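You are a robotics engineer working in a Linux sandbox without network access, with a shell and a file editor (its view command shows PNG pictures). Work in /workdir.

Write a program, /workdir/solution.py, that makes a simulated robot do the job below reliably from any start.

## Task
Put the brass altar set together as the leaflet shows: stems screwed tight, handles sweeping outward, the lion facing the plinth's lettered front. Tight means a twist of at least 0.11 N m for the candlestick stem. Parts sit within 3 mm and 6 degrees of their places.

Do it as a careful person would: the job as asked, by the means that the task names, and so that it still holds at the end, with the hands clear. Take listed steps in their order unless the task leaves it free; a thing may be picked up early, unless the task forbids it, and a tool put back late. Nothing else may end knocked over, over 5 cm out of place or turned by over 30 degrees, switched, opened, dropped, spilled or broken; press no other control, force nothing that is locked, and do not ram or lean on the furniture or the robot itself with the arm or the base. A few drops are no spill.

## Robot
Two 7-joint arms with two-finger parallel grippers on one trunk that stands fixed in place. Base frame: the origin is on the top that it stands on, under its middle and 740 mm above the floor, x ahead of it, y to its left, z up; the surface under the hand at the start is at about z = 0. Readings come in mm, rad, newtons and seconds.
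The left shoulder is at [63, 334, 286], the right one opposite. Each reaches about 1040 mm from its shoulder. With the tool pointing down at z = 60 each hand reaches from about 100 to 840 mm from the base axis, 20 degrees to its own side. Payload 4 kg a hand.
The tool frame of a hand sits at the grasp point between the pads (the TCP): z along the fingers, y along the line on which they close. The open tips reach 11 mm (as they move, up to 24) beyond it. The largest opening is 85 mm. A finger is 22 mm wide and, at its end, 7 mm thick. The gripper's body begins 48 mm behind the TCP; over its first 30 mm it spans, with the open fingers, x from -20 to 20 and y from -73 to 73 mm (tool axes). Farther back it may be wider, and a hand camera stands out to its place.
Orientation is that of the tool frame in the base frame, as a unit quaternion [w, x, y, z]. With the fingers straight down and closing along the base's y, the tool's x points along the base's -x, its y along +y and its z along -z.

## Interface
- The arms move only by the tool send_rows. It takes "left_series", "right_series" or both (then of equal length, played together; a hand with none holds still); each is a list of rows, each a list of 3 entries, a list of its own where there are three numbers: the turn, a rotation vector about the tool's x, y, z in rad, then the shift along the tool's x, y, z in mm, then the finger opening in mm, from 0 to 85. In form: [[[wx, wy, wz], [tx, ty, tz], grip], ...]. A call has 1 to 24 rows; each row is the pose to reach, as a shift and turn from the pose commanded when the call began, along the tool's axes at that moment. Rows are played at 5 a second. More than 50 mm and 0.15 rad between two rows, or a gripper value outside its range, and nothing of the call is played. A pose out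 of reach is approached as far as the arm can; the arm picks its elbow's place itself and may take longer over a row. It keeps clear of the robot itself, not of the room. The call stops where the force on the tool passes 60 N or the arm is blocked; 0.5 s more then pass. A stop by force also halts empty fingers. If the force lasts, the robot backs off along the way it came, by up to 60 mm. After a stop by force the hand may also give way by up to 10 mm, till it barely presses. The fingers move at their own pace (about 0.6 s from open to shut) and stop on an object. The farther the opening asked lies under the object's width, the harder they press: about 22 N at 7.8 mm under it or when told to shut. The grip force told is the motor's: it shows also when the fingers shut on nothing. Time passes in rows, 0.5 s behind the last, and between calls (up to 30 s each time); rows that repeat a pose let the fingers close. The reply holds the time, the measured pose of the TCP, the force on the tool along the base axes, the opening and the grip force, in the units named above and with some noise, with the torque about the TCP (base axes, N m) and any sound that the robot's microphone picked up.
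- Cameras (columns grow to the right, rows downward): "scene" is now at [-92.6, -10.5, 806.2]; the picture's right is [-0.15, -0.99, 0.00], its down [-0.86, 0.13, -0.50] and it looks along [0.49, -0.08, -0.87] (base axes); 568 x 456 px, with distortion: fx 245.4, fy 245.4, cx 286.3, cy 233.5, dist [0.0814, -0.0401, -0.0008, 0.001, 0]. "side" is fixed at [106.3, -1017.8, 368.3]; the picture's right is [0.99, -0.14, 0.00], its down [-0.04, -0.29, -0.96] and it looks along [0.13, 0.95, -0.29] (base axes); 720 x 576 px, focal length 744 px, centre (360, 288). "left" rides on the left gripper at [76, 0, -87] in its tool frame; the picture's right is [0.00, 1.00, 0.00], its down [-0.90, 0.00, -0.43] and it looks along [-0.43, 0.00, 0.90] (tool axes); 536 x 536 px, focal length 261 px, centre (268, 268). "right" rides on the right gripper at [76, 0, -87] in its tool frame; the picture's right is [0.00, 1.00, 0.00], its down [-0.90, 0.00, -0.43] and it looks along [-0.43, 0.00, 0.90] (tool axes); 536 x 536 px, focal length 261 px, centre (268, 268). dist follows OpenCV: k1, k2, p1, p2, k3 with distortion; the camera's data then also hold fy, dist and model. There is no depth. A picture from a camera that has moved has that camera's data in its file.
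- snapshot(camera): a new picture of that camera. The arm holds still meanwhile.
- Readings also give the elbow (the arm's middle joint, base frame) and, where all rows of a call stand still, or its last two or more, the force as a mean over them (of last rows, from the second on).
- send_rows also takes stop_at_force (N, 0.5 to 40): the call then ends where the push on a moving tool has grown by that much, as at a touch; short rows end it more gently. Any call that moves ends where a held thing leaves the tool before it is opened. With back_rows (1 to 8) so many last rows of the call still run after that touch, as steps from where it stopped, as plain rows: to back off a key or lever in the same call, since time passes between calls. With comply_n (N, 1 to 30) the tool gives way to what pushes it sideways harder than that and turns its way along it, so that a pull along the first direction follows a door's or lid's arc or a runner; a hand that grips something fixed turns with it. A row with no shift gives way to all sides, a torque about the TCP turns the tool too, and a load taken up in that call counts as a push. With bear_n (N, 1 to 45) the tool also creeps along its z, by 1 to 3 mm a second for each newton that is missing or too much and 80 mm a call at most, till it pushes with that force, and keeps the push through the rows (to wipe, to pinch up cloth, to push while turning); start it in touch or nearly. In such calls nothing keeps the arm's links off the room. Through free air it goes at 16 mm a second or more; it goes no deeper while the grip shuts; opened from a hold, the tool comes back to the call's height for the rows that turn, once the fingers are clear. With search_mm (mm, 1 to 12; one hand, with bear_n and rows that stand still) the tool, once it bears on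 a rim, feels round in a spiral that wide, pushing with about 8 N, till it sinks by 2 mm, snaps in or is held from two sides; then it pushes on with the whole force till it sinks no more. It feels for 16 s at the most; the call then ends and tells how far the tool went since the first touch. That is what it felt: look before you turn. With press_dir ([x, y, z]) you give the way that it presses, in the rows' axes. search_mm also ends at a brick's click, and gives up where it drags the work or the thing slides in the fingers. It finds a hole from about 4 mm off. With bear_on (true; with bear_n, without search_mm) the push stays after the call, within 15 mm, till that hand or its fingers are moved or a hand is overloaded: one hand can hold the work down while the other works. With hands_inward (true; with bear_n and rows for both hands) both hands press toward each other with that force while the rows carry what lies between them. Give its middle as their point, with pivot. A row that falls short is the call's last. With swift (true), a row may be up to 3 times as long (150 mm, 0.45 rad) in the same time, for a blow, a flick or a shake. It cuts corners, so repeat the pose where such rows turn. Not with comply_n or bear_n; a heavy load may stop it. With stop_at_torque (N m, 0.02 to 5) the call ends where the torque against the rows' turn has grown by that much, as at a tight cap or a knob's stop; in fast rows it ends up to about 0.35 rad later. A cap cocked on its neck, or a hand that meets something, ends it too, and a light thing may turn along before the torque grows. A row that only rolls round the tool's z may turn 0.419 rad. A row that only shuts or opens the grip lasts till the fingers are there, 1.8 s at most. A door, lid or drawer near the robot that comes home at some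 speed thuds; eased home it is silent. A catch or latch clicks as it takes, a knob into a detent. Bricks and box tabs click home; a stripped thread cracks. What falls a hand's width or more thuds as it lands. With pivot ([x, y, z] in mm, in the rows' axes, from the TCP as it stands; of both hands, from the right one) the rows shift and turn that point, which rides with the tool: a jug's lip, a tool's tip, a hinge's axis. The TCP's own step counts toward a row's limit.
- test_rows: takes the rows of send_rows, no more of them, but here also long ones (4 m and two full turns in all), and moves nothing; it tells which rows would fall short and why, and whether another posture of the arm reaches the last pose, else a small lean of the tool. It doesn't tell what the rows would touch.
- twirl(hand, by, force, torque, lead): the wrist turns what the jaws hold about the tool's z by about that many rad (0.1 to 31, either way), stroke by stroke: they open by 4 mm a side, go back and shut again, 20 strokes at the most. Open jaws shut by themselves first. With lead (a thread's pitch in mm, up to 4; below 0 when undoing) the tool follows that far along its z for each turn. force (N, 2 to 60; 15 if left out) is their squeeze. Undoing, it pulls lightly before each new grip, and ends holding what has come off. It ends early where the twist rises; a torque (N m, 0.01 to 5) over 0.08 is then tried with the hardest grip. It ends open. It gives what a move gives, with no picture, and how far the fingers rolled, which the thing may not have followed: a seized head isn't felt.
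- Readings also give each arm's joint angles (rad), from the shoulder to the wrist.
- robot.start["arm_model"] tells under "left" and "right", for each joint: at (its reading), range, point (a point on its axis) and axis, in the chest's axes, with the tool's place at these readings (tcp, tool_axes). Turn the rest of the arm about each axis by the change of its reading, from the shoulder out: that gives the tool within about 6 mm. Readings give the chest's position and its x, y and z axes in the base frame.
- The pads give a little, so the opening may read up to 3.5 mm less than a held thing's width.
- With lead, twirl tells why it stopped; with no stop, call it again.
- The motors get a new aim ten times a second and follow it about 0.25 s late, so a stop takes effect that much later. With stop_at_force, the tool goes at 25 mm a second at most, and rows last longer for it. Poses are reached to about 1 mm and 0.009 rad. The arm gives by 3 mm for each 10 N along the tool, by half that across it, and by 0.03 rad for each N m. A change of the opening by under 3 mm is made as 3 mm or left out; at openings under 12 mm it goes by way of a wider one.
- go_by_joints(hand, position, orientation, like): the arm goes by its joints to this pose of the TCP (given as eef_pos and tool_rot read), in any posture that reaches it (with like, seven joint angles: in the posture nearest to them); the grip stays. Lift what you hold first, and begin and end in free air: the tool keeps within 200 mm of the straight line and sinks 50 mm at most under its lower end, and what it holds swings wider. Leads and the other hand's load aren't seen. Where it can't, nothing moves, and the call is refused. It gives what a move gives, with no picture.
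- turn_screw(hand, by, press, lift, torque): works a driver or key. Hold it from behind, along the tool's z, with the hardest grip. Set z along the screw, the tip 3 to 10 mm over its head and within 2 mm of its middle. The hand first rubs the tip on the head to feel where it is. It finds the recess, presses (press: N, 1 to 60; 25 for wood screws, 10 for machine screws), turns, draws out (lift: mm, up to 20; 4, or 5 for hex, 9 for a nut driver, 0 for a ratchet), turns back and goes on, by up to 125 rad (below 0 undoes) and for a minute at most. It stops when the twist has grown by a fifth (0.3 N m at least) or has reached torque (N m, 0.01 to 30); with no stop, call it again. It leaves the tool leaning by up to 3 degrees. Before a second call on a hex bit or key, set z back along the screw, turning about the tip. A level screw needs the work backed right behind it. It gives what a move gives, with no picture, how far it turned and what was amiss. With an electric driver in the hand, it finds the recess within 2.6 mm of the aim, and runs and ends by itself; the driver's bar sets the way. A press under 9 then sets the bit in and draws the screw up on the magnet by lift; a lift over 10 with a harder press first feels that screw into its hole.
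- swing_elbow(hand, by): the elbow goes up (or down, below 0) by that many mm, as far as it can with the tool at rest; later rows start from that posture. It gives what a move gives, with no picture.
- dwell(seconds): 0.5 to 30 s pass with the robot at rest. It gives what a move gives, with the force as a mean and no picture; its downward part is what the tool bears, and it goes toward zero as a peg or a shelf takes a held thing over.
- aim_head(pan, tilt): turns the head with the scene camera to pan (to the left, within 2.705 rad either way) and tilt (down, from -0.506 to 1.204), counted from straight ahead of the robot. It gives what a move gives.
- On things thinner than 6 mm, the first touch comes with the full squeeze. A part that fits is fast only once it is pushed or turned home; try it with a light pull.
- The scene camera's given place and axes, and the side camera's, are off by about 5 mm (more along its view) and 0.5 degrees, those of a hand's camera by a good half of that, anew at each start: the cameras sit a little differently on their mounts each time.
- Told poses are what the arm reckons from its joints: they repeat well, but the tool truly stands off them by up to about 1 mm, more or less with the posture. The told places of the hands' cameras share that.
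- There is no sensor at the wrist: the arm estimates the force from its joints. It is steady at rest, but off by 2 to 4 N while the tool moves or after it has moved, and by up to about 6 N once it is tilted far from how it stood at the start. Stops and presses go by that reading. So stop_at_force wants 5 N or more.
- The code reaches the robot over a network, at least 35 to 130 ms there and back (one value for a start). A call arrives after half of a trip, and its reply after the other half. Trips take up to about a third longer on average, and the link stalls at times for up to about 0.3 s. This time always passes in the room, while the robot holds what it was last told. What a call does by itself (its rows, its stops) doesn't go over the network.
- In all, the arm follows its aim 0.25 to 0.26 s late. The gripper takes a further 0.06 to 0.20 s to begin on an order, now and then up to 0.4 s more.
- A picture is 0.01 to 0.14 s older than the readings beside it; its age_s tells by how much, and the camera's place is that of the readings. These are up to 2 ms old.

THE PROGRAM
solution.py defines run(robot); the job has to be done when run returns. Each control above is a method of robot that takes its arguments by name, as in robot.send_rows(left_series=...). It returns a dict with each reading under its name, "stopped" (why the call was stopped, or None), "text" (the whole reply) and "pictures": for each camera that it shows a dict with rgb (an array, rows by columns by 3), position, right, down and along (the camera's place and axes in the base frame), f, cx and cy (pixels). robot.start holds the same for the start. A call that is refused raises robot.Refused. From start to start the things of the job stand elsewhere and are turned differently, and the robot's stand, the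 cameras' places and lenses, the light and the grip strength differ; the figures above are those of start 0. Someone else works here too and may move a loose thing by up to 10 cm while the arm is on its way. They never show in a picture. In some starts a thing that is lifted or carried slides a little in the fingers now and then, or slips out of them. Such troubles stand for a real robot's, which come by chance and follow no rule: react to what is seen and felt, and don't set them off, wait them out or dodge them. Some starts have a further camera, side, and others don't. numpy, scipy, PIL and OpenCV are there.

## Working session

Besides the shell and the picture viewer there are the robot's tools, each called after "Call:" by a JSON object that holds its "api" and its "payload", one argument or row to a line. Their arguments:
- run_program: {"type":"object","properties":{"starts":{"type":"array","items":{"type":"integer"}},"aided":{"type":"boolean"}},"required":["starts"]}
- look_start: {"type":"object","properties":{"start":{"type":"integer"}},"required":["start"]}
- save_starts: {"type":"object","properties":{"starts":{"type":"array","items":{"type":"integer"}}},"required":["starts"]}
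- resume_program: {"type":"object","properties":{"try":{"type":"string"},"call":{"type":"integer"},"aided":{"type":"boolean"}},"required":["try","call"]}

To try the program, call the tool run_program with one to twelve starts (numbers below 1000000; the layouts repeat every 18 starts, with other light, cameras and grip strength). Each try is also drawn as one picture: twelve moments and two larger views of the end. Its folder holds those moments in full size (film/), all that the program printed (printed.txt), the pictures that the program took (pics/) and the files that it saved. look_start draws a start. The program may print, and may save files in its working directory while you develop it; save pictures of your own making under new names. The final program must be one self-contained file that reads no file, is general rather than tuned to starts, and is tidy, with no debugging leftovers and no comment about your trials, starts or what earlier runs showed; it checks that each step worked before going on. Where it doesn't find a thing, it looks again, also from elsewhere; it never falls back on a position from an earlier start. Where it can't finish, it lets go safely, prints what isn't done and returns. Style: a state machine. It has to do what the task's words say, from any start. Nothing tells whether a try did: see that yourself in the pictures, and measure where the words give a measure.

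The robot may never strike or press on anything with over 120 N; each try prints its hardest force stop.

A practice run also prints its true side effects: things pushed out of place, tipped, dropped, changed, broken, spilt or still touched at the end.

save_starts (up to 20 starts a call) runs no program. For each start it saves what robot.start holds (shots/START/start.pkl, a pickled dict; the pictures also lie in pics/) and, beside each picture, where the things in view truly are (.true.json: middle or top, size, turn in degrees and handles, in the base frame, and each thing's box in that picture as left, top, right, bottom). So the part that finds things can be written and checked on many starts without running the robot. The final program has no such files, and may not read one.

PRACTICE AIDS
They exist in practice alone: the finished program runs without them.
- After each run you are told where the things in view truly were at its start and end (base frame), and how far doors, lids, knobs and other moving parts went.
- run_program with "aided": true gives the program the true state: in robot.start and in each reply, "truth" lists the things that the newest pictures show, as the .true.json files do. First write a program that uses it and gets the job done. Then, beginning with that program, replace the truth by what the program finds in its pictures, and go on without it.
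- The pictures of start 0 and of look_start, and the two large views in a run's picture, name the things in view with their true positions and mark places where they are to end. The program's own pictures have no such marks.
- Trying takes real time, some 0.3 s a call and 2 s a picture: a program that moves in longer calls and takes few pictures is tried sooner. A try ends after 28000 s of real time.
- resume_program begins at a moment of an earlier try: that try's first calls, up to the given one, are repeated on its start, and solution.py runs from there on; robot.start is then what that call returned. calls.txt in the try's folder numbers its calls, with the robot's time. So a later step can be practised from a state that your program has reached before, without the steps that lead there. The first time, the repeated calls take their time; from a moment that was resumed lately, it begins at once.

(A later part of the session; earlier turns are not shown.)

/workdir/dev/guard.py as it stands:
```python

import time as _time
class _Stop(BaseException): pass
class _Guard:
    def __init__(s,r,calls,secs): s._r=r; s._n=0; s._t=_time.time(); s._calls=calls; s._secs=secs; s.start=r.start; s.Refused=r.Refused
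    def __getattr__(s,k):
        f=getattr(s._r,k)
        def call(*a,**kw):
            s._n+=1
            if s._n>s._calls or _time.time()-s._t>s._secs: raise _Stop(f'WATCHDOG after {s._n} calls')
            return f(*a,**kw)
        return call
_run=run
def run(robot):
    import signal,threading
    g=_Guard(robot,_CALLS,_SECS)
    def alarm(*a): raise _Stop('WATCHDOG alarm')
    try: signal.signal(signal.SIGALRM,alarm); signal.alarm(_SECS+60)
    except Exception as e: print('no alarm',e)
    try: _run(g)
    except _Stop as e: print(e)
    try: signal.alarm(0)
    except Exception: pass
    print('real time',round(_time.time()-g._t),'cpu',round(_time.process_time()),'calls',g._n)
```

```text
[214] carry: the right hand was stopped: stopped in row 4 (right hand): the held thing left the tool; the commanded pose is now the measured one
[214] (handle at [ 314. -144.  106.] bottom 70, grasped at t=205)
[336] (search handle)
[438] (lid slid 8)
[577] (stem slid 4)
[852] (stem slid 2)
[1202] (socket slid 2)
[1260] the altar set is together
[1260] real time 1823 cpu 211 calls 524

start 61: the program ran to its end; ended at 1215 s after 479 calls; force stops 0; side effects: none; picture: runs/029_start61/film.png
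truly, at the start (base frame, mm): altar plinth middle [360.0, -50.0, 31.0], turned -90.0 degrees; brass urn middle [356.0, -304.0, 51.0], turned 96.0 degrees; urn handle middle [240.0, -412.0, 45.0], turned -92.0 degrees; urn handle middle [238.0, -477.0, 45.0], turned -92.0 degrees; lion lid middle [225.0, -131.0, 32.0], turned -35.0 degrees; drip pan middle [209.0, 326.0, 7.0], turned 164.0 degrees; candle socket middle [148.0, 97.0, 16.0], turned -87.0 degrees; drip pan middle [371.0, 210.0, 7.0], turned 77.0 degrees; candle socket middle [252.0, -1.0, 16.0], turned -140.0 degrees; candlestick stem middle [223.0, 113.0, 14.0], turned -91.0 degrees; candlestick stem middle [368.0, -424.0, 14.0], turned -137.0 degrees; gift box leaflet middle [551.0, -430.0, 133.0], turned 90.0 degrees; handle stand middle [239.0, -445.0, 10.0], turned -92.0 degrees; red gift box lid flap middle [530.0, -50.0, 2.0], turned to -0.0 degrees (shut 90.0, open 0.0); red gift box right lid wing middle [595.0, 44.0, 2.0], turned to 0.0 degrees (shut 90.0, open 0.0); red gift box lid middle [597.0, -50.0, 2.0], turned to -0.0 degrees (shut 90.0, open 0.0)
truly, at the end (base frame, mm): altar plinth middle [360.0, -50.0, 31.0], turned -90.0 degrees; brass urn middle [361.0, -50.0, 65.0], turned -90.0 degrees; urn handle middle [361.0, -106.0, 117.0], turned -89.0 degrees; urn handle middle [361.0, 5.0, 117.0], turned 90.0 degrees; lion lid middle [361.0, -50.0, 140.0], turned -90.0 degrees; drip pan middle [360.0, -160.0, 135.0], turned 134.0 degrees; candle socket middle [360.0, -160.0, 147.0], turned -157.0 degrees; drip pan middle [361.0, 60.0, 135.0], turned 32.0 degrees; candle socket middle [360.0, 60.0, 147.0], turned -115.0 degrees; candlestick stem middle [360.0, 60.0, 97.0], turned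 -138.0 degrees; candlestick stem middle [360.0, -160.0, 97.0], turned -66.0 degrees
truly, parts that move: red gift box lid flap turns from 90 (shut) to 0 (open) degrees: -0 at the start, -0 to -0 on the way, -0 at the end; red gift box right lid wing turns from 90 (shut) to 0 (open) degrees: 0 at the start, 0 to 0 on the way, 0 at the end; red gift box lid turns from 90 (shut) to 0 (open) degrees: -0 at the start, -0 to -0 on the way, -0 at the end; red gift box left lid wing turns from 90 (shut) to 0 (open) degrees: 0 at the start, 0 to 0 on the way, 0 at the end; red gift box back wall turns from 90 (shut) to 0 (open) degrees: -0 at the start, -0 to -0 on the way, -0 at the end; red gift box left back ear turns from 90 (shut) to 0 (open) degrees: 0 at the start, 0 to 0 on the way, 0 at the end; red gift box right back ear turns from 90 (shut) to 0 (open) degrees: 0 at the start, 0 to 0 on the way, 0 at the end
[331] (lid slid 3)
[681] carry: the right hand was stopped: stopped in row 7 (right hand): the held thing left the tool; the commanded pose is now the measured one
[681] (stem at [ 340. -504.   53.] bottom 31, grasped at t=677)
[1158] (socket slid 2)
[1215] the altar set is together
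[1215] real time 1723 cpu 204 calls 479

start 62: the program ran to its end; ended at 1228 s after 500 calls; force stops 0; side effects: none; picture: runs/029_start62/film.png
truly, at the start (base frame, mm): altar plinth middle [379.0, -105.0, 31.0], turned 90.0 degrees; brass urn middle [153.0, -125.0, 51.0], turned -10.0 degrees; urn handle middle [230.0, -451.0, 45.0], turned -55.0 degrees; urn handle middle [267.0, -505.0, 45.0], turned -55.0 degrees; lion lid middle [485.0, -224.0, 32.0], turned -88.0 degrees; drip pan middle [268.0, -43.0, 7.0], turned 77.0 degrees; candle socket middle [310.0, 350.0, 16.0], turned 172.0 degrees; drip pan middle [245.0, 47.0, 7.0], turned 161.0 degrees; candle socket middle [336.0, 261.0, 16.0], turned -151.0 degrees; candlestick stem middle [277.0, 175.0, 14.0], turned -149.0 degrees; candlestick stem middle [366.0, -404.0, 14.0], turned 178.0 degrees; gift box leaflet middle [551.0, -480.0, 133.0], turned 90.0 degrees; red gift box right lid wing middle [595.0, -6.0, 2.0], turned to 0.0 degrees (shut 90.0, open 0.0); altar set leaflet middle [538.0, 279.0, 133.0], turned -89.0 degrees; red gift box right back ear middle [670.0, 7.0, 2.0], turned to 0.0 degrees (shut 90.0, open 0.0); red gift box lid flap middle [530.0, -100.0, 2.0], turned to -0.0 degrees (shut 90.0, open 0.0)
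truly, at the end (base frame, mm): altar plinth middle [378.0, -105.0, 31.0], turned 90.0 degrees; brass urn middle [378.0, -105.0, 65.0], turned 91.0 degrees; urn handle middle [378.0, -161.0, 117.0], turned -89.0 degrees; urn handle middle [377.0, -49.0, 117.0], turned 90.0 degrees; lion lid middle [378.0, -106.0, 140.0], turned 91.0 degrees; drip pan middle [377.0, 5.0, 135.0], turned 92.0 degrees; candle socket middle [378.0, 5.0, 147.0], turned -113.0 degrees; drip pan middle [379.0, -215.0, 135.0], turned 162.0 degrees; candle socket middle [378.0, -215.0, 147.0], turned 158.0 degrees; candlestick stem middle [378.0, 5.0, 97.0], turned -68.0 degrees; candlestick stem middle [379.0, -215.0, 97.0], turned 145.0 degrees
truly, parts that move: red gift box right lid wing turns from 90 (shut) to 0 (open) degrees: 0 at the start, 0 to 0 on the way, 0 at the end; red gift box right back ear turns from 90 (shut) to 0 (open) degrees: 0 at the start, 0 to 0 on the way, 0 at the end; red gift box lid flap turns from 90 (shut) to 0 (open) degrees: -0 at the start, -0 to -0 on the way, -0 at the end; red gift box left lid wing turns from 90 (shut) to 0 (open) degrees: 0 at the start, 0 to 0 on the way, 0 at the end; red gift box lid turns from 90 (shut) to 0 (open) degrees: -0 at the start, -0 to -0 on the way, -0 at the end; red gift box back wall turns from 90 (shut) to 0 (open) degrees: -0 at the start, -0 to -0 on the way, -0 at the end; red gift box left back ear turns from 90 (shut) to 0 (open) degrees: 0 at the start, 0 to 0 on the way, 0 at the end
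[162] approach: the urn is not where it was
[1228] the altar set is together
[1228] real time 1725 cpu 201 calls 500

start 63: the program ran to its end; ended at 2362 s after 1140 calls; force stops 0; side effects: none; picture: runs/029_start63/film.png
truly, at the start (base frame, mm): altar plinth middle [351.0, -11.0, 31.0], turned -91.0 degrees; brass urn middle [360.0, -262.0, 51.0], turned 77.0 degrees; urn handle middle [187.0, -339.0, 45.0], turned -63.0 degrees; urn handle middle [216.0, -397.0, 45.0], turned -63.0 degrees; lion lid middle [181.0, 12.0, 32.0], turned -110.0 degrees; drip pan middle [484.0, 112.0, 7.0], turned 180.0 degrees; candle socket middle [191.0, 273.0, 16.0], turned -62.0 degrees; drip pan middle [205.0, 99.0, 7.0], turned 107.0 degrees; candle socket middle [210.0, 379.0, 16.0], turned -96.0 degrees; candlestick stem middle [320.0, 241.0, 14.0], turned -89.0 degrees; candlestick stem middle [367.0, -405.0, 14.0], turned 114.0 degrees; red gift box lid flap middle [530.0, 0.0, 2.0], turned to -0.0 degrees (shut 90.0, open 0.0); red gift box right lid wing middle [595.0, 94.0, 2.0], turned to 0.0 degrees (shut 90.0, open 0.0); gift box leaflet middle [551.0, -380.0, 133.0], turned 90.0 degrees; red gift box lid middle [597.0, 0.0, 2.0], turned to -0.0 degrees (shut 90.0, open 0.0); altar set leaflet middle [587.0, 370.0, 133.0], turned -92.0 degrees
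truly, at the end (base frame, mm): altar plinth middle [351.0, -11.0, 31.0], turned -91.0 degrees; brass urn middle [351.0, -12.0, 65.0], turned -91.0 degrees; urn handle middle [350.0, -68.0, 117.0], turned -91.0 degrees; urn handle middle [352.0, 44.0, 117.0], turned 89.0 degrees; lion lid middle [351.0, -12.0, 140.0], turned -91.0 degrees; drip pan middle [353.0, 99.0, 135.0], turned -166.0 degrees; candle socket middle [347.0, -121.0, 147.0], turned -94.0 degrees; drip pan middle [347.0, -122.0, 135.0], turned 91.0 degrees; candle socket middle [353.0, 99.0, 147.0], turned -99.0 degrees; candlestick stem middle [353.0, 99.0, 97.0], turned 168.0 degrees; candlestick stem middle [348.0, -121.0, 97.0], turned -88.0 degrees
truly, parts that move: red gift box lid flap turns from 90 (shut) to 0 (open) degrees: -0 at the start, -0 to -0 on the way, -0 at the end; red gift box right lid wing turns from 90 (shut) to 0 (open) degrees: 0 at the start, 0 to 0 on the way, 0 at the end; red gift box lid turns from 90 (shut) to 0 (open) degrees: -0 at the start, -0 to -0 on the way, -0 at the end; red gift box right back ear turns from 90 (shut) to 0 (open) degrees: 0 at the start, 0 to 0 on the way, 0 at the end; red gift box left lid wing turns from 90 (shut) to 0 (open) degrees: 0 at the start, 0 to 0 on the way, 0 at the end; red gift box back wall turns from 90 (shut) to 0 (open) degrees: -0 at the start, -0 to -0 on the way, -0 at the end; red gift box left back ear turns from 90 (shut) to 0 (open) degrees: 0 at the start, 0 to 0 on the way, 0 at the end
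[169] (urn slid 4)
[210] approach: the handle is not where it was
[266] carry: the right hand was stopped: stopped in row 7 (right hand): the held thing left the tool; the commanded pose is now the measured one
[266] (handle at [ 285. -383.   66.] bottom 30, grasped at t=262)
[318] carry: the right hand was stopped: stopped in row 10 (right hand): the held thing left the tool; the commanded pose is now the measured one
[318] (handle at [ 263. -356.   62.] bottom 48, grasped at t=312)
[479] (handle slid 5)
[629] (handle slid 2)
[631] (handle slid 3)
[692] (search handle)
[692] (handle slid 10)
[692] insert: the handle has slipped
[692] (handle at [ 185. -348.   35.] bottom -1, grasped at t=615)
[829] (search handle)
[829] (handle slid 3)
[841] (handle slid 3)
[844] (handle slid 3)
[874] (search handle)
[874] (handle slid 3)
[876] insert: the handle doesn't go in
[876] (handle at [ 175. -344.   71.] bottom 35, grasped at t=755)
[1107] (search handle)
[1107] (handle slid 3)
[1113] (handle slid 3)
[1147] (search handle)
[1149] insert: the handle doesn't go in
[1149] (handle at [ 183. -353.   69.] bottom 33, grasped at t=1037)
[1168] carry: no free way
[1168] (handle at [ 351. -157.  308.] bottom 286, grasped at t=1150)
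[1325] (search handle)
[1325] (handle slid 3)
[1334] check: the handle is not where it was put
[1396] (handle slid 3)
[1396] carry: the handle can't be set down as it is held
[1396] (handle at [ 196. -290.   34.] bottom 26, grasped at t=1395)
[1404] (handle slid 4)
[1903] (stem slid 4)
[2362] the altar set is together
[2362] real time 2807 cpu 307 calls 1140

start 64: the program ran to its end; ended at 1311 s after 524 calls; force stops 0; side effects: none; picture: runs/029_start64/film.png
truly, at the start (base frame, mm): altar plinth middle [360.0, -100.0, 31.0], turned -90.0 degrees; brass urn middle [375.0, -563.0, 51.0], turned -3.0 degrees; urn handle middle [219.0, -363.0, 45.0], turned -106.0 degrees; urn handle middle [201.0, -426.0, 45.0], turned -106.0 degrees; lion lid middle [196.0, -82.0, 32.0], turned -21.0 degrees; drip pan middle [320.0, 112.0, 7.0], turned -37.0 degrees; candle socket middle [462.0, -70.0, 16.0], turned -174.0 degrees; drip pan middle [288.0, 366.0, 7.0], turned -157.0 degrees; candle socket middle [156.0, 264.0, 16.0], turned -115.0 degrees; candlestick stem middle [198.0, 52.0, 14.0], turned -124.0 degrees; candlestick stem middle [311.0, -336.0, 14.0], turned 128.0 degrees; gift box leaflet middle [551.0, -480.0, 133.0], turned 90.0 degrees; altar set leaflet middle [519.0, 284.0, 133.0], turned -90.0 degrees; red gift box right lid wing middle [595.0, -6.0, 2.0], turned to 0.0 degrees (shut 90.0, open 0.0); red gift box right back ear middle [670.0, 7.0, 2.0], turned to 0.0 degrees (shut 90.0, open 0.0); red gift box lid flap middle [530.0, -100.0, 2.0], turned to -0.0 degrees (shut 90.0, open 0.0)
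truly, at the end (base frame, mm): altar plinth middle [360.0, -100.0, 31.0], turned -90.0 degrees; brass urn middle [360.0, -101.0, 65.0], turned -91.0 degrees; urn handle middle [360.0, -45.0, 117.0], turned 91.0 degrees; urn handle middle [359.0, -156.0, 117.0], turned -91.0 degrees; lion lid middle [359.0, -100.0, 140.0], turned -91.0 degrees; drip pan middle [360.0, -210.0, 135.0], turned -22.0 degrees; candle socket middle [359.0, 10.0, 147.0], turned -163.0 degrees; drip pan middle [360.0, 10.0, 135.0], turned -83.0 degrees; candle socket middle [360.0, -210.0, 147.0], turned 1.0 degrees; candlestick stem middle [360.0, -210.0, 97.0], turned 67.0 degrees; candlestick stem middle [360.0, 10.0, 97.0], turned 126.0 degrees
truly, parts that move: red gift box right lid wing turns from 90 (shut) to 0 (open) degrees: 0 at the start, 0 to 0 on the way, 0 at the end; red gift box right back ear turns from 90 (shut) to 0 (open) degrees: 0 at the start, 0 to 0 on the way, 0 at the end; red gift box lid flap turns from 90 (shut) to 0 (open) degrees: -0 at the start, -0 to -0 on the way, -0 at the end; red gift box lid turns from 90 (shut) to 0 (open) degrees: -0 at the start, -0 to -0 on the way, -0 at the end; red gift box left lid wing turns from 90 (shut) to 0 (open) degrees: 0 at the start, 0 to 0 on the way, 0 at the end; red gift box left back ear turns from 90 (shut) to 0 (open) degrees: 0 at the start, 0 to 0 on the way, 0 at the end; red gift box back wall turns from 90 (shut) to 0 (open) degrees: -0 at the start, -0 to -0 on the way, -0 at the end
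[165] carry: the right hand was stopped: stopped in row 6 (right hand): the held thing left the tool; the commanded pose is now the measured one
[165] (urn at [ 343. -509.   79.] bottom 28, grasped at t=161)
[223] (urn slid 5)
[379] (lid slid 2)
[474] release: the left hand was stopped: out of reach
[973] approach: the pan is not where it was
[1083] carry: the left hand was stopped: stopped in row 21 (left hand): the held thing left the tool; the commanded pose is now the measured one
[1083] (pan at [299. 153.  34.] bottom 28, grasped at t=1076)
[1250] (socket slid 2)
[1311] the altar set is together
[1311] real time 1761 cpu 194 calls 524

start 65: the program ran to its end; ended at 1987 s after 889 calls; force stops 0; side effects: none; picture: runs/029_start65/film.png
truly, at the start (base frame, mm): altar plinth middle [343.0, 206.0, 31.0], turned -85.0 degrees; brass urn middle [370.0, -36.0, 51.0], turned -76.0 degrees; urn handle middle [189.0, -1.0, 45.0], turned -127.0 degrees; urn handle middle [151.0, -53.0, 45.0], turned -127.0 degrees; lion lid middle [116.0, -160.0, 32.0], turned -60.0 degrees; drip pan middle [192.0, 150.0, 7.0], turned -110.0 degrees; candle socket middle [135.0, 266.0, 16.0], turned 172.0 degrees; drip pan middle [253.0, 523.0, 7.0], turned 143.0 degrees; candle socket middle [410.0, 427.0, 16.0], turned 142.0 degrees; candlestick stem middle [338.0, 476.0, 14.0], turned -76.0 degrees; candlestick stem middle [359.0, -197.0, 14.0], turned -162.0 degrees; altar set leaflet middle [576.0, 578.0, 133.0], turned -94.0 degrees; red gift box right lid wing middle [595.0, 294.0, 2.0], turned to 0.0 degrees (shut 90.0, open 0.0); gift box leaflet middle [551.0, -180.0, 133.0], turned 90.0 degrees; red gift box lid flap middle [530.0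, 200.0, 2.0], turned to -0.0 degrees (shut 90.0, open 0.0); red gift box right back ear middle [670.0, 307.0, 2.0], turned to 0.0 degrees (shut 90.0, open 0.0)
truly, at the end (base frame, mm): altar plinth middle [343.0, 207.0, 31.0], turned -85.0 degrees; brass urn middle [344.0, 206.0, 65.0], turned -85.0 degrees; urn handle middle [348.0, 151.0, 117.0], turned -85.0 degrees; urn handle middle [339.0, 262.0, 117.0], turned 94.0 degrees; lion lid middle [344.0, 207.0, 140.0], turned -85.0 degrees; drip pan middle [352.0, 97.0, 135.0], turned -131.0 degrees; candle socket middle [352.0, 97.0, 147.0], turned 163.0 degrees; drip pan middle [334.0, 317.0, 135.0], turned 21.0 degrees; candle socket middle [334.0, 317.0, 147.0], turned 131.0 degrees; candlestick stem middle [334.0, 317.0, 97.0], turned -86.0 degrees; candlestick stem middle [352.0, 97.0, 97.0], turned -125.0 degrees; pink banded bamboo tube middle [320.0, -675.0, 9.0], turned -90.0 degrees; red banded bamboo tube middle [335.0, -723.0, 9.0], turned -90.0 degrees; orange banded bamboo tube middle [335.0, -627.0, 9.0], turned -90.0 degrees
truly, parts that move: red gift box right lid wing turns from 90 (shut) to 0 (open) degrees: 0 at the start, 0 to 0 on the way, 0 at the end; red gift box lid flap turns from 90 (shut) to 0 (open) degrees: -0 at the start, -0 to -0 on the way, -0 at the end; red gift box right back ear turns from 90 (shut) to 0 (open) degrees: 0 at the start, 0 to 0 on the way, 0 at the end; red gift box left lid wing turns from 90 (shut) to 0 (open) degrees: 0 at the start, 0 to 0 on the way, 0 at the end; red gift box lid turns from 90 (shut) to 0 (open) degrees: -0 at the start, -0 to -0 on the way, -0 at the end; red gift box left back ear turns from 90 (shut) to 0 (open) degrees: 0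 at the start, 0 to 0 on the way, 0 at the end; red gift box back wall turns from 90 (shut) to 0 (open) degrees: -0 at the start, -0 to -0 on the way, -0 at the end
[224] (handle slid 36)
[247] the handle is in its seat, but not home
[270] (handle slid 2)
[276] (handle slid 19)
[276] align: the handle has slipped
[276] (handle at [347. 151. 124.] bottom 88, grasped at t=269)
[280] (handle slid 13)
[290] (handle slid 2)
[355] (handle slid 7)
[355] align: the handle has slipped
[355] (handle at [338. 262. 144.] bottom 108, grasped at t=343)
[359] (handle slid 30)
[370] (handle slid 16)
[488] carry: the left hand was stopped: stopped in row 15 (left hand): the held thing left the tool; the commanded pose is now the measured one
[488] (handle at [362. 397.  67.] bottom 44, grasped at t=482)
[562] (handle slid 2)
[783] (stem slid 4)
[1214] approach: the right hand was stopped: stopped in row 8 (right hand): the force on the tool changed by as much as was asked; the commanded pose now lies on the row's line, as far along as the tool got
[1270] (pan slid 3)
[1308] approach: the pan is not where it was
[1480] carry: the right hand was stopped: stopped in row 5 (right hand): the held thing left the tool; the commanded pose is now the measured one
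[1480] (socket at [159. 245.  44.] bottom 28, grasped at t=1475)
[1683] the handle seems to be out of place
[1774] (handle slid 2)
[1882] the lid seems to be out of place
[1905] the lid is in its seat, but not home
[1987] the altar set is together
[1987] real time 2389 cpu 289 calls 889
```

```bash
cd /workdir; cp -r src src_029; for s in 54 57 58 65; do echo "### $s"; grep -n -B3 -A7 "seems to be" runs/029_start$s/log.txt | grep -E "seated|holds|seems" | cut -c1-175; done; cat dev/track.py | head -20
```

```text
### 54
246-   #105 seated handle False home share 0.25 contrast 0.09
248-   #108 seated handle False home share 0.24 contrast 0.03
249:>>> the handle seems to be out of place
252-   #111 seated handle False home share 0.22 contrast 0.03
### 57
318-   #146 seated lid True home share 0.54 contrast 0.82
319-   holds lid False [-0.37 -0.11 -0.14] [  0.   -0.1 -10.5]  | true[-0.1  0.  -0.6] yaw -100.0 (-100) tilt 0 (0)
320:>>> the lid seems to be out of place
323-   #149 seated lid True home share 0.56 contrast 0.80
324-   holds lid False [-0.35 -0.1  -0.12] [ -0.   -0.  -10.6]  | true[-0.2  0.1 -0.6] yaw -100.0 (-100) tilt 0 (0)
### 58
303-   #130 seated handle False home share 0.19 contrast 0.04
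305-   #133 seated handle False home share 0.16 contrast 0.00
306:>>> the handle seems to be out of place
309-   #136 seated handle False home share 0.18 contrast 0.00
379-   #167 seated handle False home share 0.24 contrast 0.03
381-   #170 seated handle False home share 0.21 contrast 0.04
382:>>> the handle seems to be out of place
385-   #173 seated handle False home share 0.18 contrast 0.04
### 65
394-   #179 seated handle False home share 0.23 contrast 0.00
396-   #182 seated handle False home share 0.24 contrast 0.00
397:>>> the handle seems to be out of place
400-   #185 seated handle False home share 0.20 contrast 0.00
458-   #211 seated lid True home share 0.52 contrast 0.72
459-   holds lid False [-0.12 -0.33 -0.04] [ 0.1 -0.2 26.9]  | true[ 1.2 -0.8 -0.9] yaw -58.0 (-58) tilt 0 (0)
460:>>> the lid seems to be out of place
463-   #214 seated lid True home share 0.51 contrast 0.77
464-   holds lid False [ 0.19 -0.13 -0.09] [ 0.1 -0.1 26.9]  | true[ 0.9 -1.2 -0.4] yaw -58.0 (-58) tilt 0 (0)
from dev.looks import *
# usage: run kind ; prints whenever a thing of that kind is truly somewhere new
L=looks(sys.argv[1]); seen=[]
for n in sorted(L):
    for t in L[n]['truth']:
        if NAMES.get(t['name']) in sys.argv[2:] and not any(k==t['name'] and norm(np.array(c)-t['centre'])<3 for k,c in seen):
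            seen.append((t['name'],t['centre']))
            if not (L[n]['load'] is not None and L[n]['part'][0]==NAMES[t['name']] and norm(place(L[n]['part'][1],SHAPES[L[n]['part'][0]].middle)-t['centre'])<30): print(n,L[n]['state'],L[n]['arm'],L[n]['part'] and L[n]['part'][0],'|',t['name'],t['centre'],t['yaw'],t['tilt'])
```

```bash
cd /workdir; ls; wc -l src/*.py; cat dev/build.sh; ls runs | tail -15
```

```text
dev
pics
runs
shots
solution.py
src
src_015
src_016
src_017
src_018
src_024
src_028
src_029
start0
tools_list.py
v
    95 src/a_head.py
    73 src/b_mesh.py
   117 src/c_models.py
   588 src/d_vision.py
   322 src/e_motion.py
   282 src/f_plan.py
   548 src/g_assembly.py
  2025 total
#!/bin/bash
# usage: dev/build.sh [dev files...]  -> solution.py (with watchdog when dev files are given)
cd /workdir
cat src/*.py "$@" > solution.py
if [ $# -gt 0 ]; then cat dev/guard.py >> solution.py; fi
python3 -c "import ast;ast.parse(open('solution.py').read())" && wc -l solution.py
028_start51
028_start52
028_start53
029_start54
029_start55
029_start56
029_start57
029_start58
029_start59
029_start60
029_start61
029_start62
029_start63
029_start64
029_start65
```

```bash
cd /workdir; cat src/a_head.py; cat src/e_motion.py
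```

```text
"""Assemble the brass altar set: urn, handles, lion lid, stems, drip pans and sockets, in the leaflet's order.

Every part has a 3D model whose edges are fitted to the hand cameras' pictures, on the table, in the fingers and
in its place. Grasps and paths are chosen against a model of the hands, the arms and the things on the table.
A state machine (class Assembly) takes each part through look, pick, fit and check, and starts it over when a
check fails. Lengths are in mm, angles in rad, poses are 4 x 4 matrices in the base frame.
"""
import collections
import contextlib
import functools
import itertools

import cv2
import numpy as np
from scipy.spatial import cKDTree
from scipy.spatial.transform import Rotation

UP = np.array([0.0, 0.0, 1.0])
HANDS = ("left", "right")


# ---------------------------------------------------------------- poses

def pose(position=(0, 0, 0), turn=(0, 0, 0)):
    """Pose from a position and a rotation vector or matrix."""
    T = np.eye(4)
    T[:3, :3] = turn if np.ndim(turn) == 2 else Rotation.from_rotvec(np.array(turn, float)).as_matrix()
    T[:3, 3] = position
    return T


def shift(x=0.0, y=0.0, z=0.0):
    return pose((x, y, z), np.eye(3))


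def spin(x=0.0, y=0.0, z=0.0):
    return pose(turn=(x, y, z))


def about_y(angle):
    c, s = np.cos(angle), np.sin(angle)
    return np.array([[c, 0, s], [0, 1, 0], [-s, 0, c]])


def about_z(angle):
    c, s = np.cos(angle), np.sin(angle)
    return np.array([[c, -s, 0], [s, c, 0], [0, 0, 1]])


def swing(start, end):
    """The rotation vector of the shortest turn that takes one direction to another."""
    axis = np.cross(start, end)
    return unit(axis) * np.arctan2(norm(axis), start @ end)


def lifted(T, height):
    return shift(z=height) @ T


def inverse(T):
    return np.linalg.inv(T)


def place(T, points):
    return np.asarray(points, float) @ T[:3, :3].T + T[:3, 3]


def turn_of(T):
    return Rotation.from_matrix(T[:3, :3]).as_rotvec()


def yaw_of(T):
    return np.arctan2(T[1, 0], T[0, 0])


def lean_of(T):
    """Angle between a pose's z axis and the vertical."""
    return np.arccos(np.clip(T[2, 2], -1, 1))


def norm(v):
    return np.linalg.norm(v, axis=-1)


def unit(v):
    return v / np.maximum(norm(v), 1e-12)[..., None]


def wrap(angle):
    return (angle + np.pi) % (2 * np.pi) - np.pi


def distance(A, B):
    return norm(A[:3, 3] - B[:3, 3])


# ---------------------------------------------------------------- obstacles and arms

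FLIGHT_HEIGHT, CARRY_HEIGHT, CARRY_MARGIN = 335.0, 28.0, 20.0
POLE = np.array([-5.0, 0.0])


class Setback(Exception):
    """A step didn't go as it should; the part is looked for and taken again."""


def column(x, y, radius, bottom, top):
    a, z = np.meshgrid(np.arange(0, 2 * np.pi, 16 / radius), np.arange(bottom, top, 16))
    return np.c_[x + radius * np.cos(a.ravel()), y + radius * np.sin(a.ravel()), z.ravel()]


class Gripper:
    """The hand at one opening, with what it holds, for measuring gaps to clouds of points."""

    def __init__(self, opening, load=None):
        boxes = hand_boxes(opening)
        if load is not None:
            boxes.append((load.local @ pose(load.shape.middle), (load.shape.high - load.shape.low) / 2))
        self.frames = np.array([T for T, _ in boxes])
        self.halves = np.array([half for _, half in boxes])
        signs = np.array(list(itertools.product((-1, 1), repeat=3)))
        self.corners = np.vstack([place(T, signs * half) for T, half in boxes])
        self.low, self.high = self.corners.min(0), self.corners.max(0)

    def gap(self, tool, cloud, limit=40.0):
        """The smallest gap to the points, up to limit."""
        local = place(inverse(tool), cloud)
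        local = local[((local > self.low - limit) & (local < self.high + limit)).all(1)]
        if not len(local):
            return limit
        inside = (local[None] - self.frames[:, None, :3, 3]) @ self.frames[:, :3, :3]
        return min(limit, norm(np.maximum(np.abs(inside) - self.halves[:, None], 0)).min())

    def clearance(self, tool, cloud):
        """The smallest gap to the points or the table."""
        return min(self.gap(tool, cloud), self.lowest(tool))

    def lowest(self, tool, skip=0):
        """The height of the lowest corner, leaving out so many of the first boxes."""
        return (self.corners[8 * skip:] @ tool[2, :3]).min() + tool[2, 3]


class Arm:
    """One arm: its readings, its reach, and the calls that move it. It is the base of the thing that it holds."""

    bases = ()

    def __init__(self, robot, name):
        self.robot, self.name = robot, name
        model, chest = robot.start["arm_model"][name], np.array(robot.start["chest position"])
        joints = np.array(model["point"])
        self.shoulder = chest + [*joints[0, :2], joints[1, 2]]
        self.upper, self.fore, self.wrist = norm(np.diff([*joints[[1, 3, 5]], model["tcp"]], axis=0))
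        self.signs = np.resize([np.sign(np.dot(model["axis"][6], model["tool_axes"][2])), 1], 7)
        self.side = np.sign(self.shoulder[1])
        self.read(robot.start)
        self.aim, self.opening = self.T, 85.0
        self.mount, self.offsets, self.parked = np.eye(4), [], False

    def read(self, reply):
        def value(key):
            return np.array(reply[f"{self.name}_{key}"], float)

        self.T = pose(value("eef_pos"), Rotation.from_quat(np.roll(value("tool_rot"), -1)).as_matrix())
        self.joints, self.elbow, self.force, self.torque = map(value, ("joint angles", "elbow", "force", "torque"))
        self.width, self.squeeze = float(value("gripper_width")), float(value("grip_force"))
        self.stopped = reply["stopped"]
        self.short = any("out of reach" in key for key in reply)

    def look(self):
        """A picture from the hand's camera. Its pose also gives the tool's more finely than the readings do."""
        picture = self.robot.snapshot(camera=self.name)["pictures"][self.name]
        self.offsets.append(picture["position"] - (self.T @ CAMERA)[:3, 3])
        picture = dict(picture, position=picture["position"] - np.median(self.offsets, axis=0))
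        self.T = camera_pose(picture) @ inverse(CAMERA)
        return View(picture, self.mount, hand_screens(self.T, self.width))

    def rows(self, poses, opening):
        rows, turn = [], np.zeros(3)
        for step in inverse(self.aim) @ np.array(poses):
            short = turn_of(step)
            turn = min(short, short - 2 * np.pi * unit(short), key=lambda vector: norm(vector - turn))
            rows.append([turn.tolist(), step[:3, 3].tolist(), float(opening)])
        return {f"{self.name}_series": rows}

    def play(self, poses, opening=None, **options):
        """Send one call of rows; tells whether it ran to its end."""
        self.opening = self.opening if opening is None else opening
        self.parked = False
        reply = self.robot.send_rows(**self.rows(poses, self.opening), **options)
        self.read(reply)
        yielded = "now the measured one" in reply["text"] or self.short or self.stopped
        self.aim = self.T if yielded or distance(self.T, poses[-1]) > 6 else poses[-1]
        return not (self.stopped or self.short)

    def follow(self, path, step=32.0, turn=0.13, **options):
        """Go through poses in even rows; tells whether the last was reached without a stop."""
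        poses = subdivide([self.aim, *path], step, turn)
        return all(self.play(poses[i:i + 22], **options) for i in range(0, len(poses), 22))

    def move(self, path, **options):
        if not self.follow(path, **options):
            raise Setback(f"the {self.name} hand was stopped: {self.stopped or 'out of reach'}")

    def rise(self):
        if self.aim[2, 3] < FLIGHT_HEIGHT - 1:
            self.follow([raised(self.aim, FLIGHT_HEIGHT)])

    def set_fingers(self, opening):
        self.play([self.aim] * 5, float(np.clip(opening, 0, 85)))

    def twirl(self, by, torque, lead):
        """Turn what the fingers hold along a thread; gives how far they rolled."""
        reply = self.robot.twirl(hand=self.name, by=by, force=8, torque=torque, lead=lead)
        self.read(reply)
        self.aim, self.opening = self.T, self.width
        return reply["fingers rolled"]

    def can_follow(self, path):
        """Ask the controller whether it would get through these poses."""
        poses = [path[i] for i in np.unique(np.linspace(0, len(path) - 1, 24).round().astype(int))]
        try:
            return "fall short" not in self.robot.test_rows(**self.rows(poses, self.opening))["text"]
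        except self.robot.Refused:
            return False

    def take_first(self, paths, step=32.0):
        """Follow the first of the paths that the controller accepts; tells whether the arm got to its end."""
        path = next(filter(self.can_follow, itertools.islice(paths, 8)), None)
        if path is None:
            return False
        if not self.follow(path, step) and self.stopped:
            raise Setback(f"the {self.name} hand was stopped: {self.stopped}")
        return not self.short

    def posture(self, position, way):
        """With the elbow up: the first six joint angles, the wrist's span, and the tool's axes with the last at 0."""
        wrist = position - self.wrist * way
        span = norm(wrist - self.shoulder)
        out = (wrist - self.shoulder) / span
        bearing = np.arctan2(out[1], out[0])
        corners = np.arccos(np.clip([(self.upper ** 2 + span ** 2 - self.fore ** 2) / (2 * self.upper * span),
                                     (span ** 2 - self.upper ** 2 - self.fore ** 2) / (2 * self.upper * self.fore)], -1, 1))
        lift, elbow = np.arccos(out[2]) - corners[0], corners[1]
        forearm = about_z(bearing) @ about_y(lift + elbow)
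        x, y, z = way @ forearm
        twist, bend = np.arctan2(y, x), np.arccos(np.clip(z, -1, 1))
        axes = forearm @ about_z(twist) @ about_y(bend) * [-1, -1, 1]
        return np.array([-bearing, lift, 0, elbow, twist, bend]), span, axes

    def before(self, y, roll):
        """A pose high up before the robot, as near to y as is easy, with the tool down and the wrist at a roll."""
        position = np.array([340, self.side * np.clip(self.side * y, -150, 600), FLIGHT_HEIGHT])
        return pose(position, self.posture(position, -UP)[2]) @ spin(z=np.clip(roll, -2.8, 2.8))

    def angles(self, tool):
        """The joint angles of that posture, as a left arm counts them, and the wrist's span from the shoulder."""
        angles, span, axes = self.posture(tool[:3, 3], tool[:3, 2])
        return np.append(angles, yaw_of(axes.T @ tool[:3, :3])), span

    def strain(self, tool):
        """A cost for nearing the arm's limits, or the head's pole with its links; infinite beyond them."""
        (*_, twist, bend, roll), span = self.angles(tool)
        wrist, pole = (tool[:3, 3] - self.wrist * tool[:3, 2] - self.shoulder)[:2], POLE - self.shoulder[:2]
        room = norm(pole - wrist * np.clip(pole @ wrist / (wrist @ wrist), 0, 1))
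        if not (250 < span < self.upper + self.fore - 6 and bend < 1.98 and abs(twist) < 2.4 and abs(roll) < 2.9 and room > 85):
            return np.inf
        excess = np.array([(285 - span) / 40, (span - 680) / 50, (0.4 - bend) / 0.3, (bend - 1.8) / 0.2,
                           (abs(roll) - 2.3) / 0.5, (125 - room) / 25])
        return (np.maximum(excess, 0) ** 2).sum() + 0.02 * roll ** 2 + 0.3 * (span / 700) ** 2

    def arc(self, start, end, bow=0.0):
        """Poses from start to end that lead the wrist round the shoulder and keep its roll within range."""
        def polar(T):
            x, y, _ = T[:3, 3] - self.wrist * T[:3, 2] - self.shoulder
            return np.array([np.hypot(x, y), np.arctan2(y, x), T[2, 3], self.angles(T)[0][6]])

        a, b = polar(start), polar(end)
        tilt = swing(start[:3, 2], end[:3, 2])
        count = int(max(distance(start, end) / 35, abs(b[3] - a[3]) / 0.2, abs(b[1] - a[1]) / 0.12, norm(tilt) / 0.12)) + 1
        poses = []
        for t in np.arange(1, count) / count:
            radius, bearing, height, roll = a + t * (b - a) - [bow * np.sin(np.pi * t), 0, 0, 0]
            way = Rotation.from_rotvec(t * tilt).apply(start[:3, 2])
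            position = self.shoulder + [radius * np.cos(bearing), radius * np.sin(bearing), 0] + self.wrist * way
            position[2] = height
            poses.append(pose(position, self.posture(position, way)[2]) @ spin(z=roll))
        return poses + [end]

    def fly(self, goal):
        """Go by the joints to a pose high above the table, ending with the elbow up; tells whether it got there."""
        self.rise()
        quaternion = np.roll(Rotation.from_matrix(goal[:3, :3]).as_quat(), 1)
        self.read(self.robot.go_by_joints(hand=self.name, position=goal[:3, 3].tolist(), orientation=quaternion.tolist(),
                                          like=(self.signs * self.angles(goal)[0]).tolist()))
        arrived = distance(self.T, goal) < 6 and not self.stopped
        self.aim, self.parked = goal if arrived else self.T, False
        return arrived


def subdivide(path, step, turn):
    """The poses of a path after its first, with more put in so that no step is too long."""
    poses = []
    for A, B in zip(path, path[1:]):
        rotation = turn_of(inverse(A) @ B)
        count = int(max(distance(A, B) / step, norm(rotation) / turn)) + 1
        poses += [pose(A[:3, 3] + t * (B - A)[:3, 3], (A @ pose(turn=t * rotation))[:3, :3])
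                  for t in np.arange(1, count + 1) / count]
    return poses


def raised(T, height, way=UP):
    """A pose brought up to a height along a direction."""
    return pose(way * max(0.0, height - T[2, 3]) / max(way[2], 0.5)) @ T


def ascents(T, height, gripper, cloud):
    """Free straight paths from a pose up to a height; the later ones right the tool as it rises."""
    least = min(8.0, gripper.clearance(T, cloud) - 0.5)
    for share, way in itertools.product((0, 0.5, 1), (unit(UP - T[:3, 2]), UP, -T[:3, 2])):
        righted = pose(turn=share * swing(T[:3, 2], -UP)) @ T
        path = subdivide([T, pose(raised(T, height, way)[:3, 3], righted[:3, :3])], 20, 0.1)
        if all(gripper.clearance(step, cloud) >= least for step in path):
            yield path


def routes(arm, start, end, gripper, cloud, margins):
    """Free paths from start to end: up, round the shoulder and down, else by way of a high pose before the robot.

    Those that keep the first of the margins come first, and of them the lowest.
    """
    def gap(T):
        return gripper.clearance(T, cloud)

    def within_reach(path):
        return all(np.isfinite(arm.strain(T)) for T in path)

    @functools.cache
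    def top(index, height):
        return next(filter(within_reach, ascents((start, end)[index], height, gripper, cloud)), [None])[-1]

    def bridges(pairs, margin):
        for A, B in pairs:
            if A is not None and B is not None:
                ends = [(T, gap(T) - 0.5) for T in (A, B)]
                for bow in (0, 90, -90)[:1 if distance(A, B) < 120 else 3]:
                    over = arm.arc(A, B, bow)
                    wanted = (min(margin, *(least + 0.2 * distance(T, stop) for stop, least in ends)) for T in over)
                    if within_reach(over) and all(gap(T) >= least for T, least in zip(over, wanted)):
                        yield [A, *over]

    floor = min(start[2, 3], end[2, 3])
    heights = (floor, *np.arange(floor // 50 * 50 + 50, 420, 50))
    rolls = [arm.angles(T)[0][6] for T in (start, end)]
    hubs = [arm.before((start[1, 3] + end[1, 3]) / 2, roll) for roll in (np.mean(rolls), *rolls)]
    for margin in margins:
        for path in bridges(((top(0, height), top(1, height)) for height in heights), margin):
            yield [*path, end]
        for hub in hubs:
            first = next(bridges(((top(0, height), hub) for height in heights), margin), None)
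            second = next(bridges(((hub, top(1, height)) for height in heights), margin), None)
            if first and second:
                yield [*first, *second[1:], end]


def low_routes(arm, start, end, gripper, cloud):
    """Free paths on which a load keeps level and low, round things rather than over them, in case it slips.

    The lanes beside the straight line are searched, for the load turning the short way round and then the long way.
    """
    def allowed(T):
        return min(CARRY_MARGIN, *(least + 0.25 * norm((T - stop)[:2, 3]) for stop, least in ends))

    def cleared(T):
        T, wanted = lifted(T, CARRY_HEIGHT - gripper.lowest(T)), allowed(T)
        while T[2, 3] < FLIGHT_HEIGHT and (lack := wanted - gripper.gap(T, cloud, wanted)) > 0:
            T = lifted(T, lack + 5)
        return T if T[2, 3] < FLIGHT_HEIGHT and np.isfinite(arm.strain(T)) else None

    def extended(cost, path, T):
        return cost + distance(path[-1], T) * max(gripper.lowest(path[-1]), gripper.lowest(T)) ** 2, [*path, T]

    ends = [(T, gripper.gap(T, cloud) - 0.5) for T in (start, end)]
    way, tilt = (end - start)[:3, 3], swing(start[:3, :3] @ end[2, :3], UP)
    aside, short = 30 * unit(np.cross(UP, way)), yaw_of(end @ inverse(pose(turn=tilt) @ start))
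    for yaw in (short, short - 2 * np.pi * np.sign(short)):
        count = int(max(norm(way) / 25, abs(yaw) / 0.2, norm(tilt) / 0.15)) + 2
        lanes = {0: (0.0, [start])}
        for i in range(1, count + 1):
            t, width, before, lanes = i / count, min(6, 2 * i, 2 * (count - i)), lanes, {}
            turn = (spin(z=t * yaw) @ pose(turn=t * tilt) @ start)[:3, :3]
            for lane in range(-width, width + 1):
                feeders = [before[other] for other in before if abs(other - lane) <= 2]
                T = None if not feeders else end if i == count else cleared(pose(start[:3, 3] + t * way + lane * aside, turn))
                if T is not None:
                    lanes[lane] = min((extended(*feeder, T) for feeder in feeders), key=lambda entry: entry[0])
        for (_, poses), extra in itertools.product(lanes.values(), (0, 12, 25)):
            heights = [max(T[2, 3] for T in poses[max(i - 1, 0):i + 2]) + extra for i in range(len(poses))]
            path = [start, *map(raised, poses, heights), end]
            if all(gripper.gap(T, cloud) > 0.6 * allowed(T) for T in subdivide(path, 12, 0.1)):
                yield path[1:]


def viewpoints(arm, spot, reach, cloud):
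    """Three poses, if there are such, from which the hand's camera sees a spot from sides as different as can be."""
    def spread(choice):
        sights = unit(np.array([(T @ CAMERA)[:3, 3] for T in choice]) - spot)
        return norm(sights - np.roll(sights, 1, 0)).prod()

    hand = Gripper(arm.width)
    for back in reach + np.array([0, 50, 100]):
        poses = [pose(spot, (0, 0, bearing)) @ TOOL_DOWN @ spin(y=-pitch) @ shift(z=-back)
                 for bearing in np.arange(12) * np.pi / 6 for pitch in (0, 0.45)]
        poses = [T for T in poses if arm.strain(T) < 1.2 and hand.gap(T, cloud) > 22]
        if len(poses) >= 6:
            return sorted(max(itertools.combinations(poses, 3), key=spread), key=lambda T: arm.angles(T)[0][6])
    return []
```

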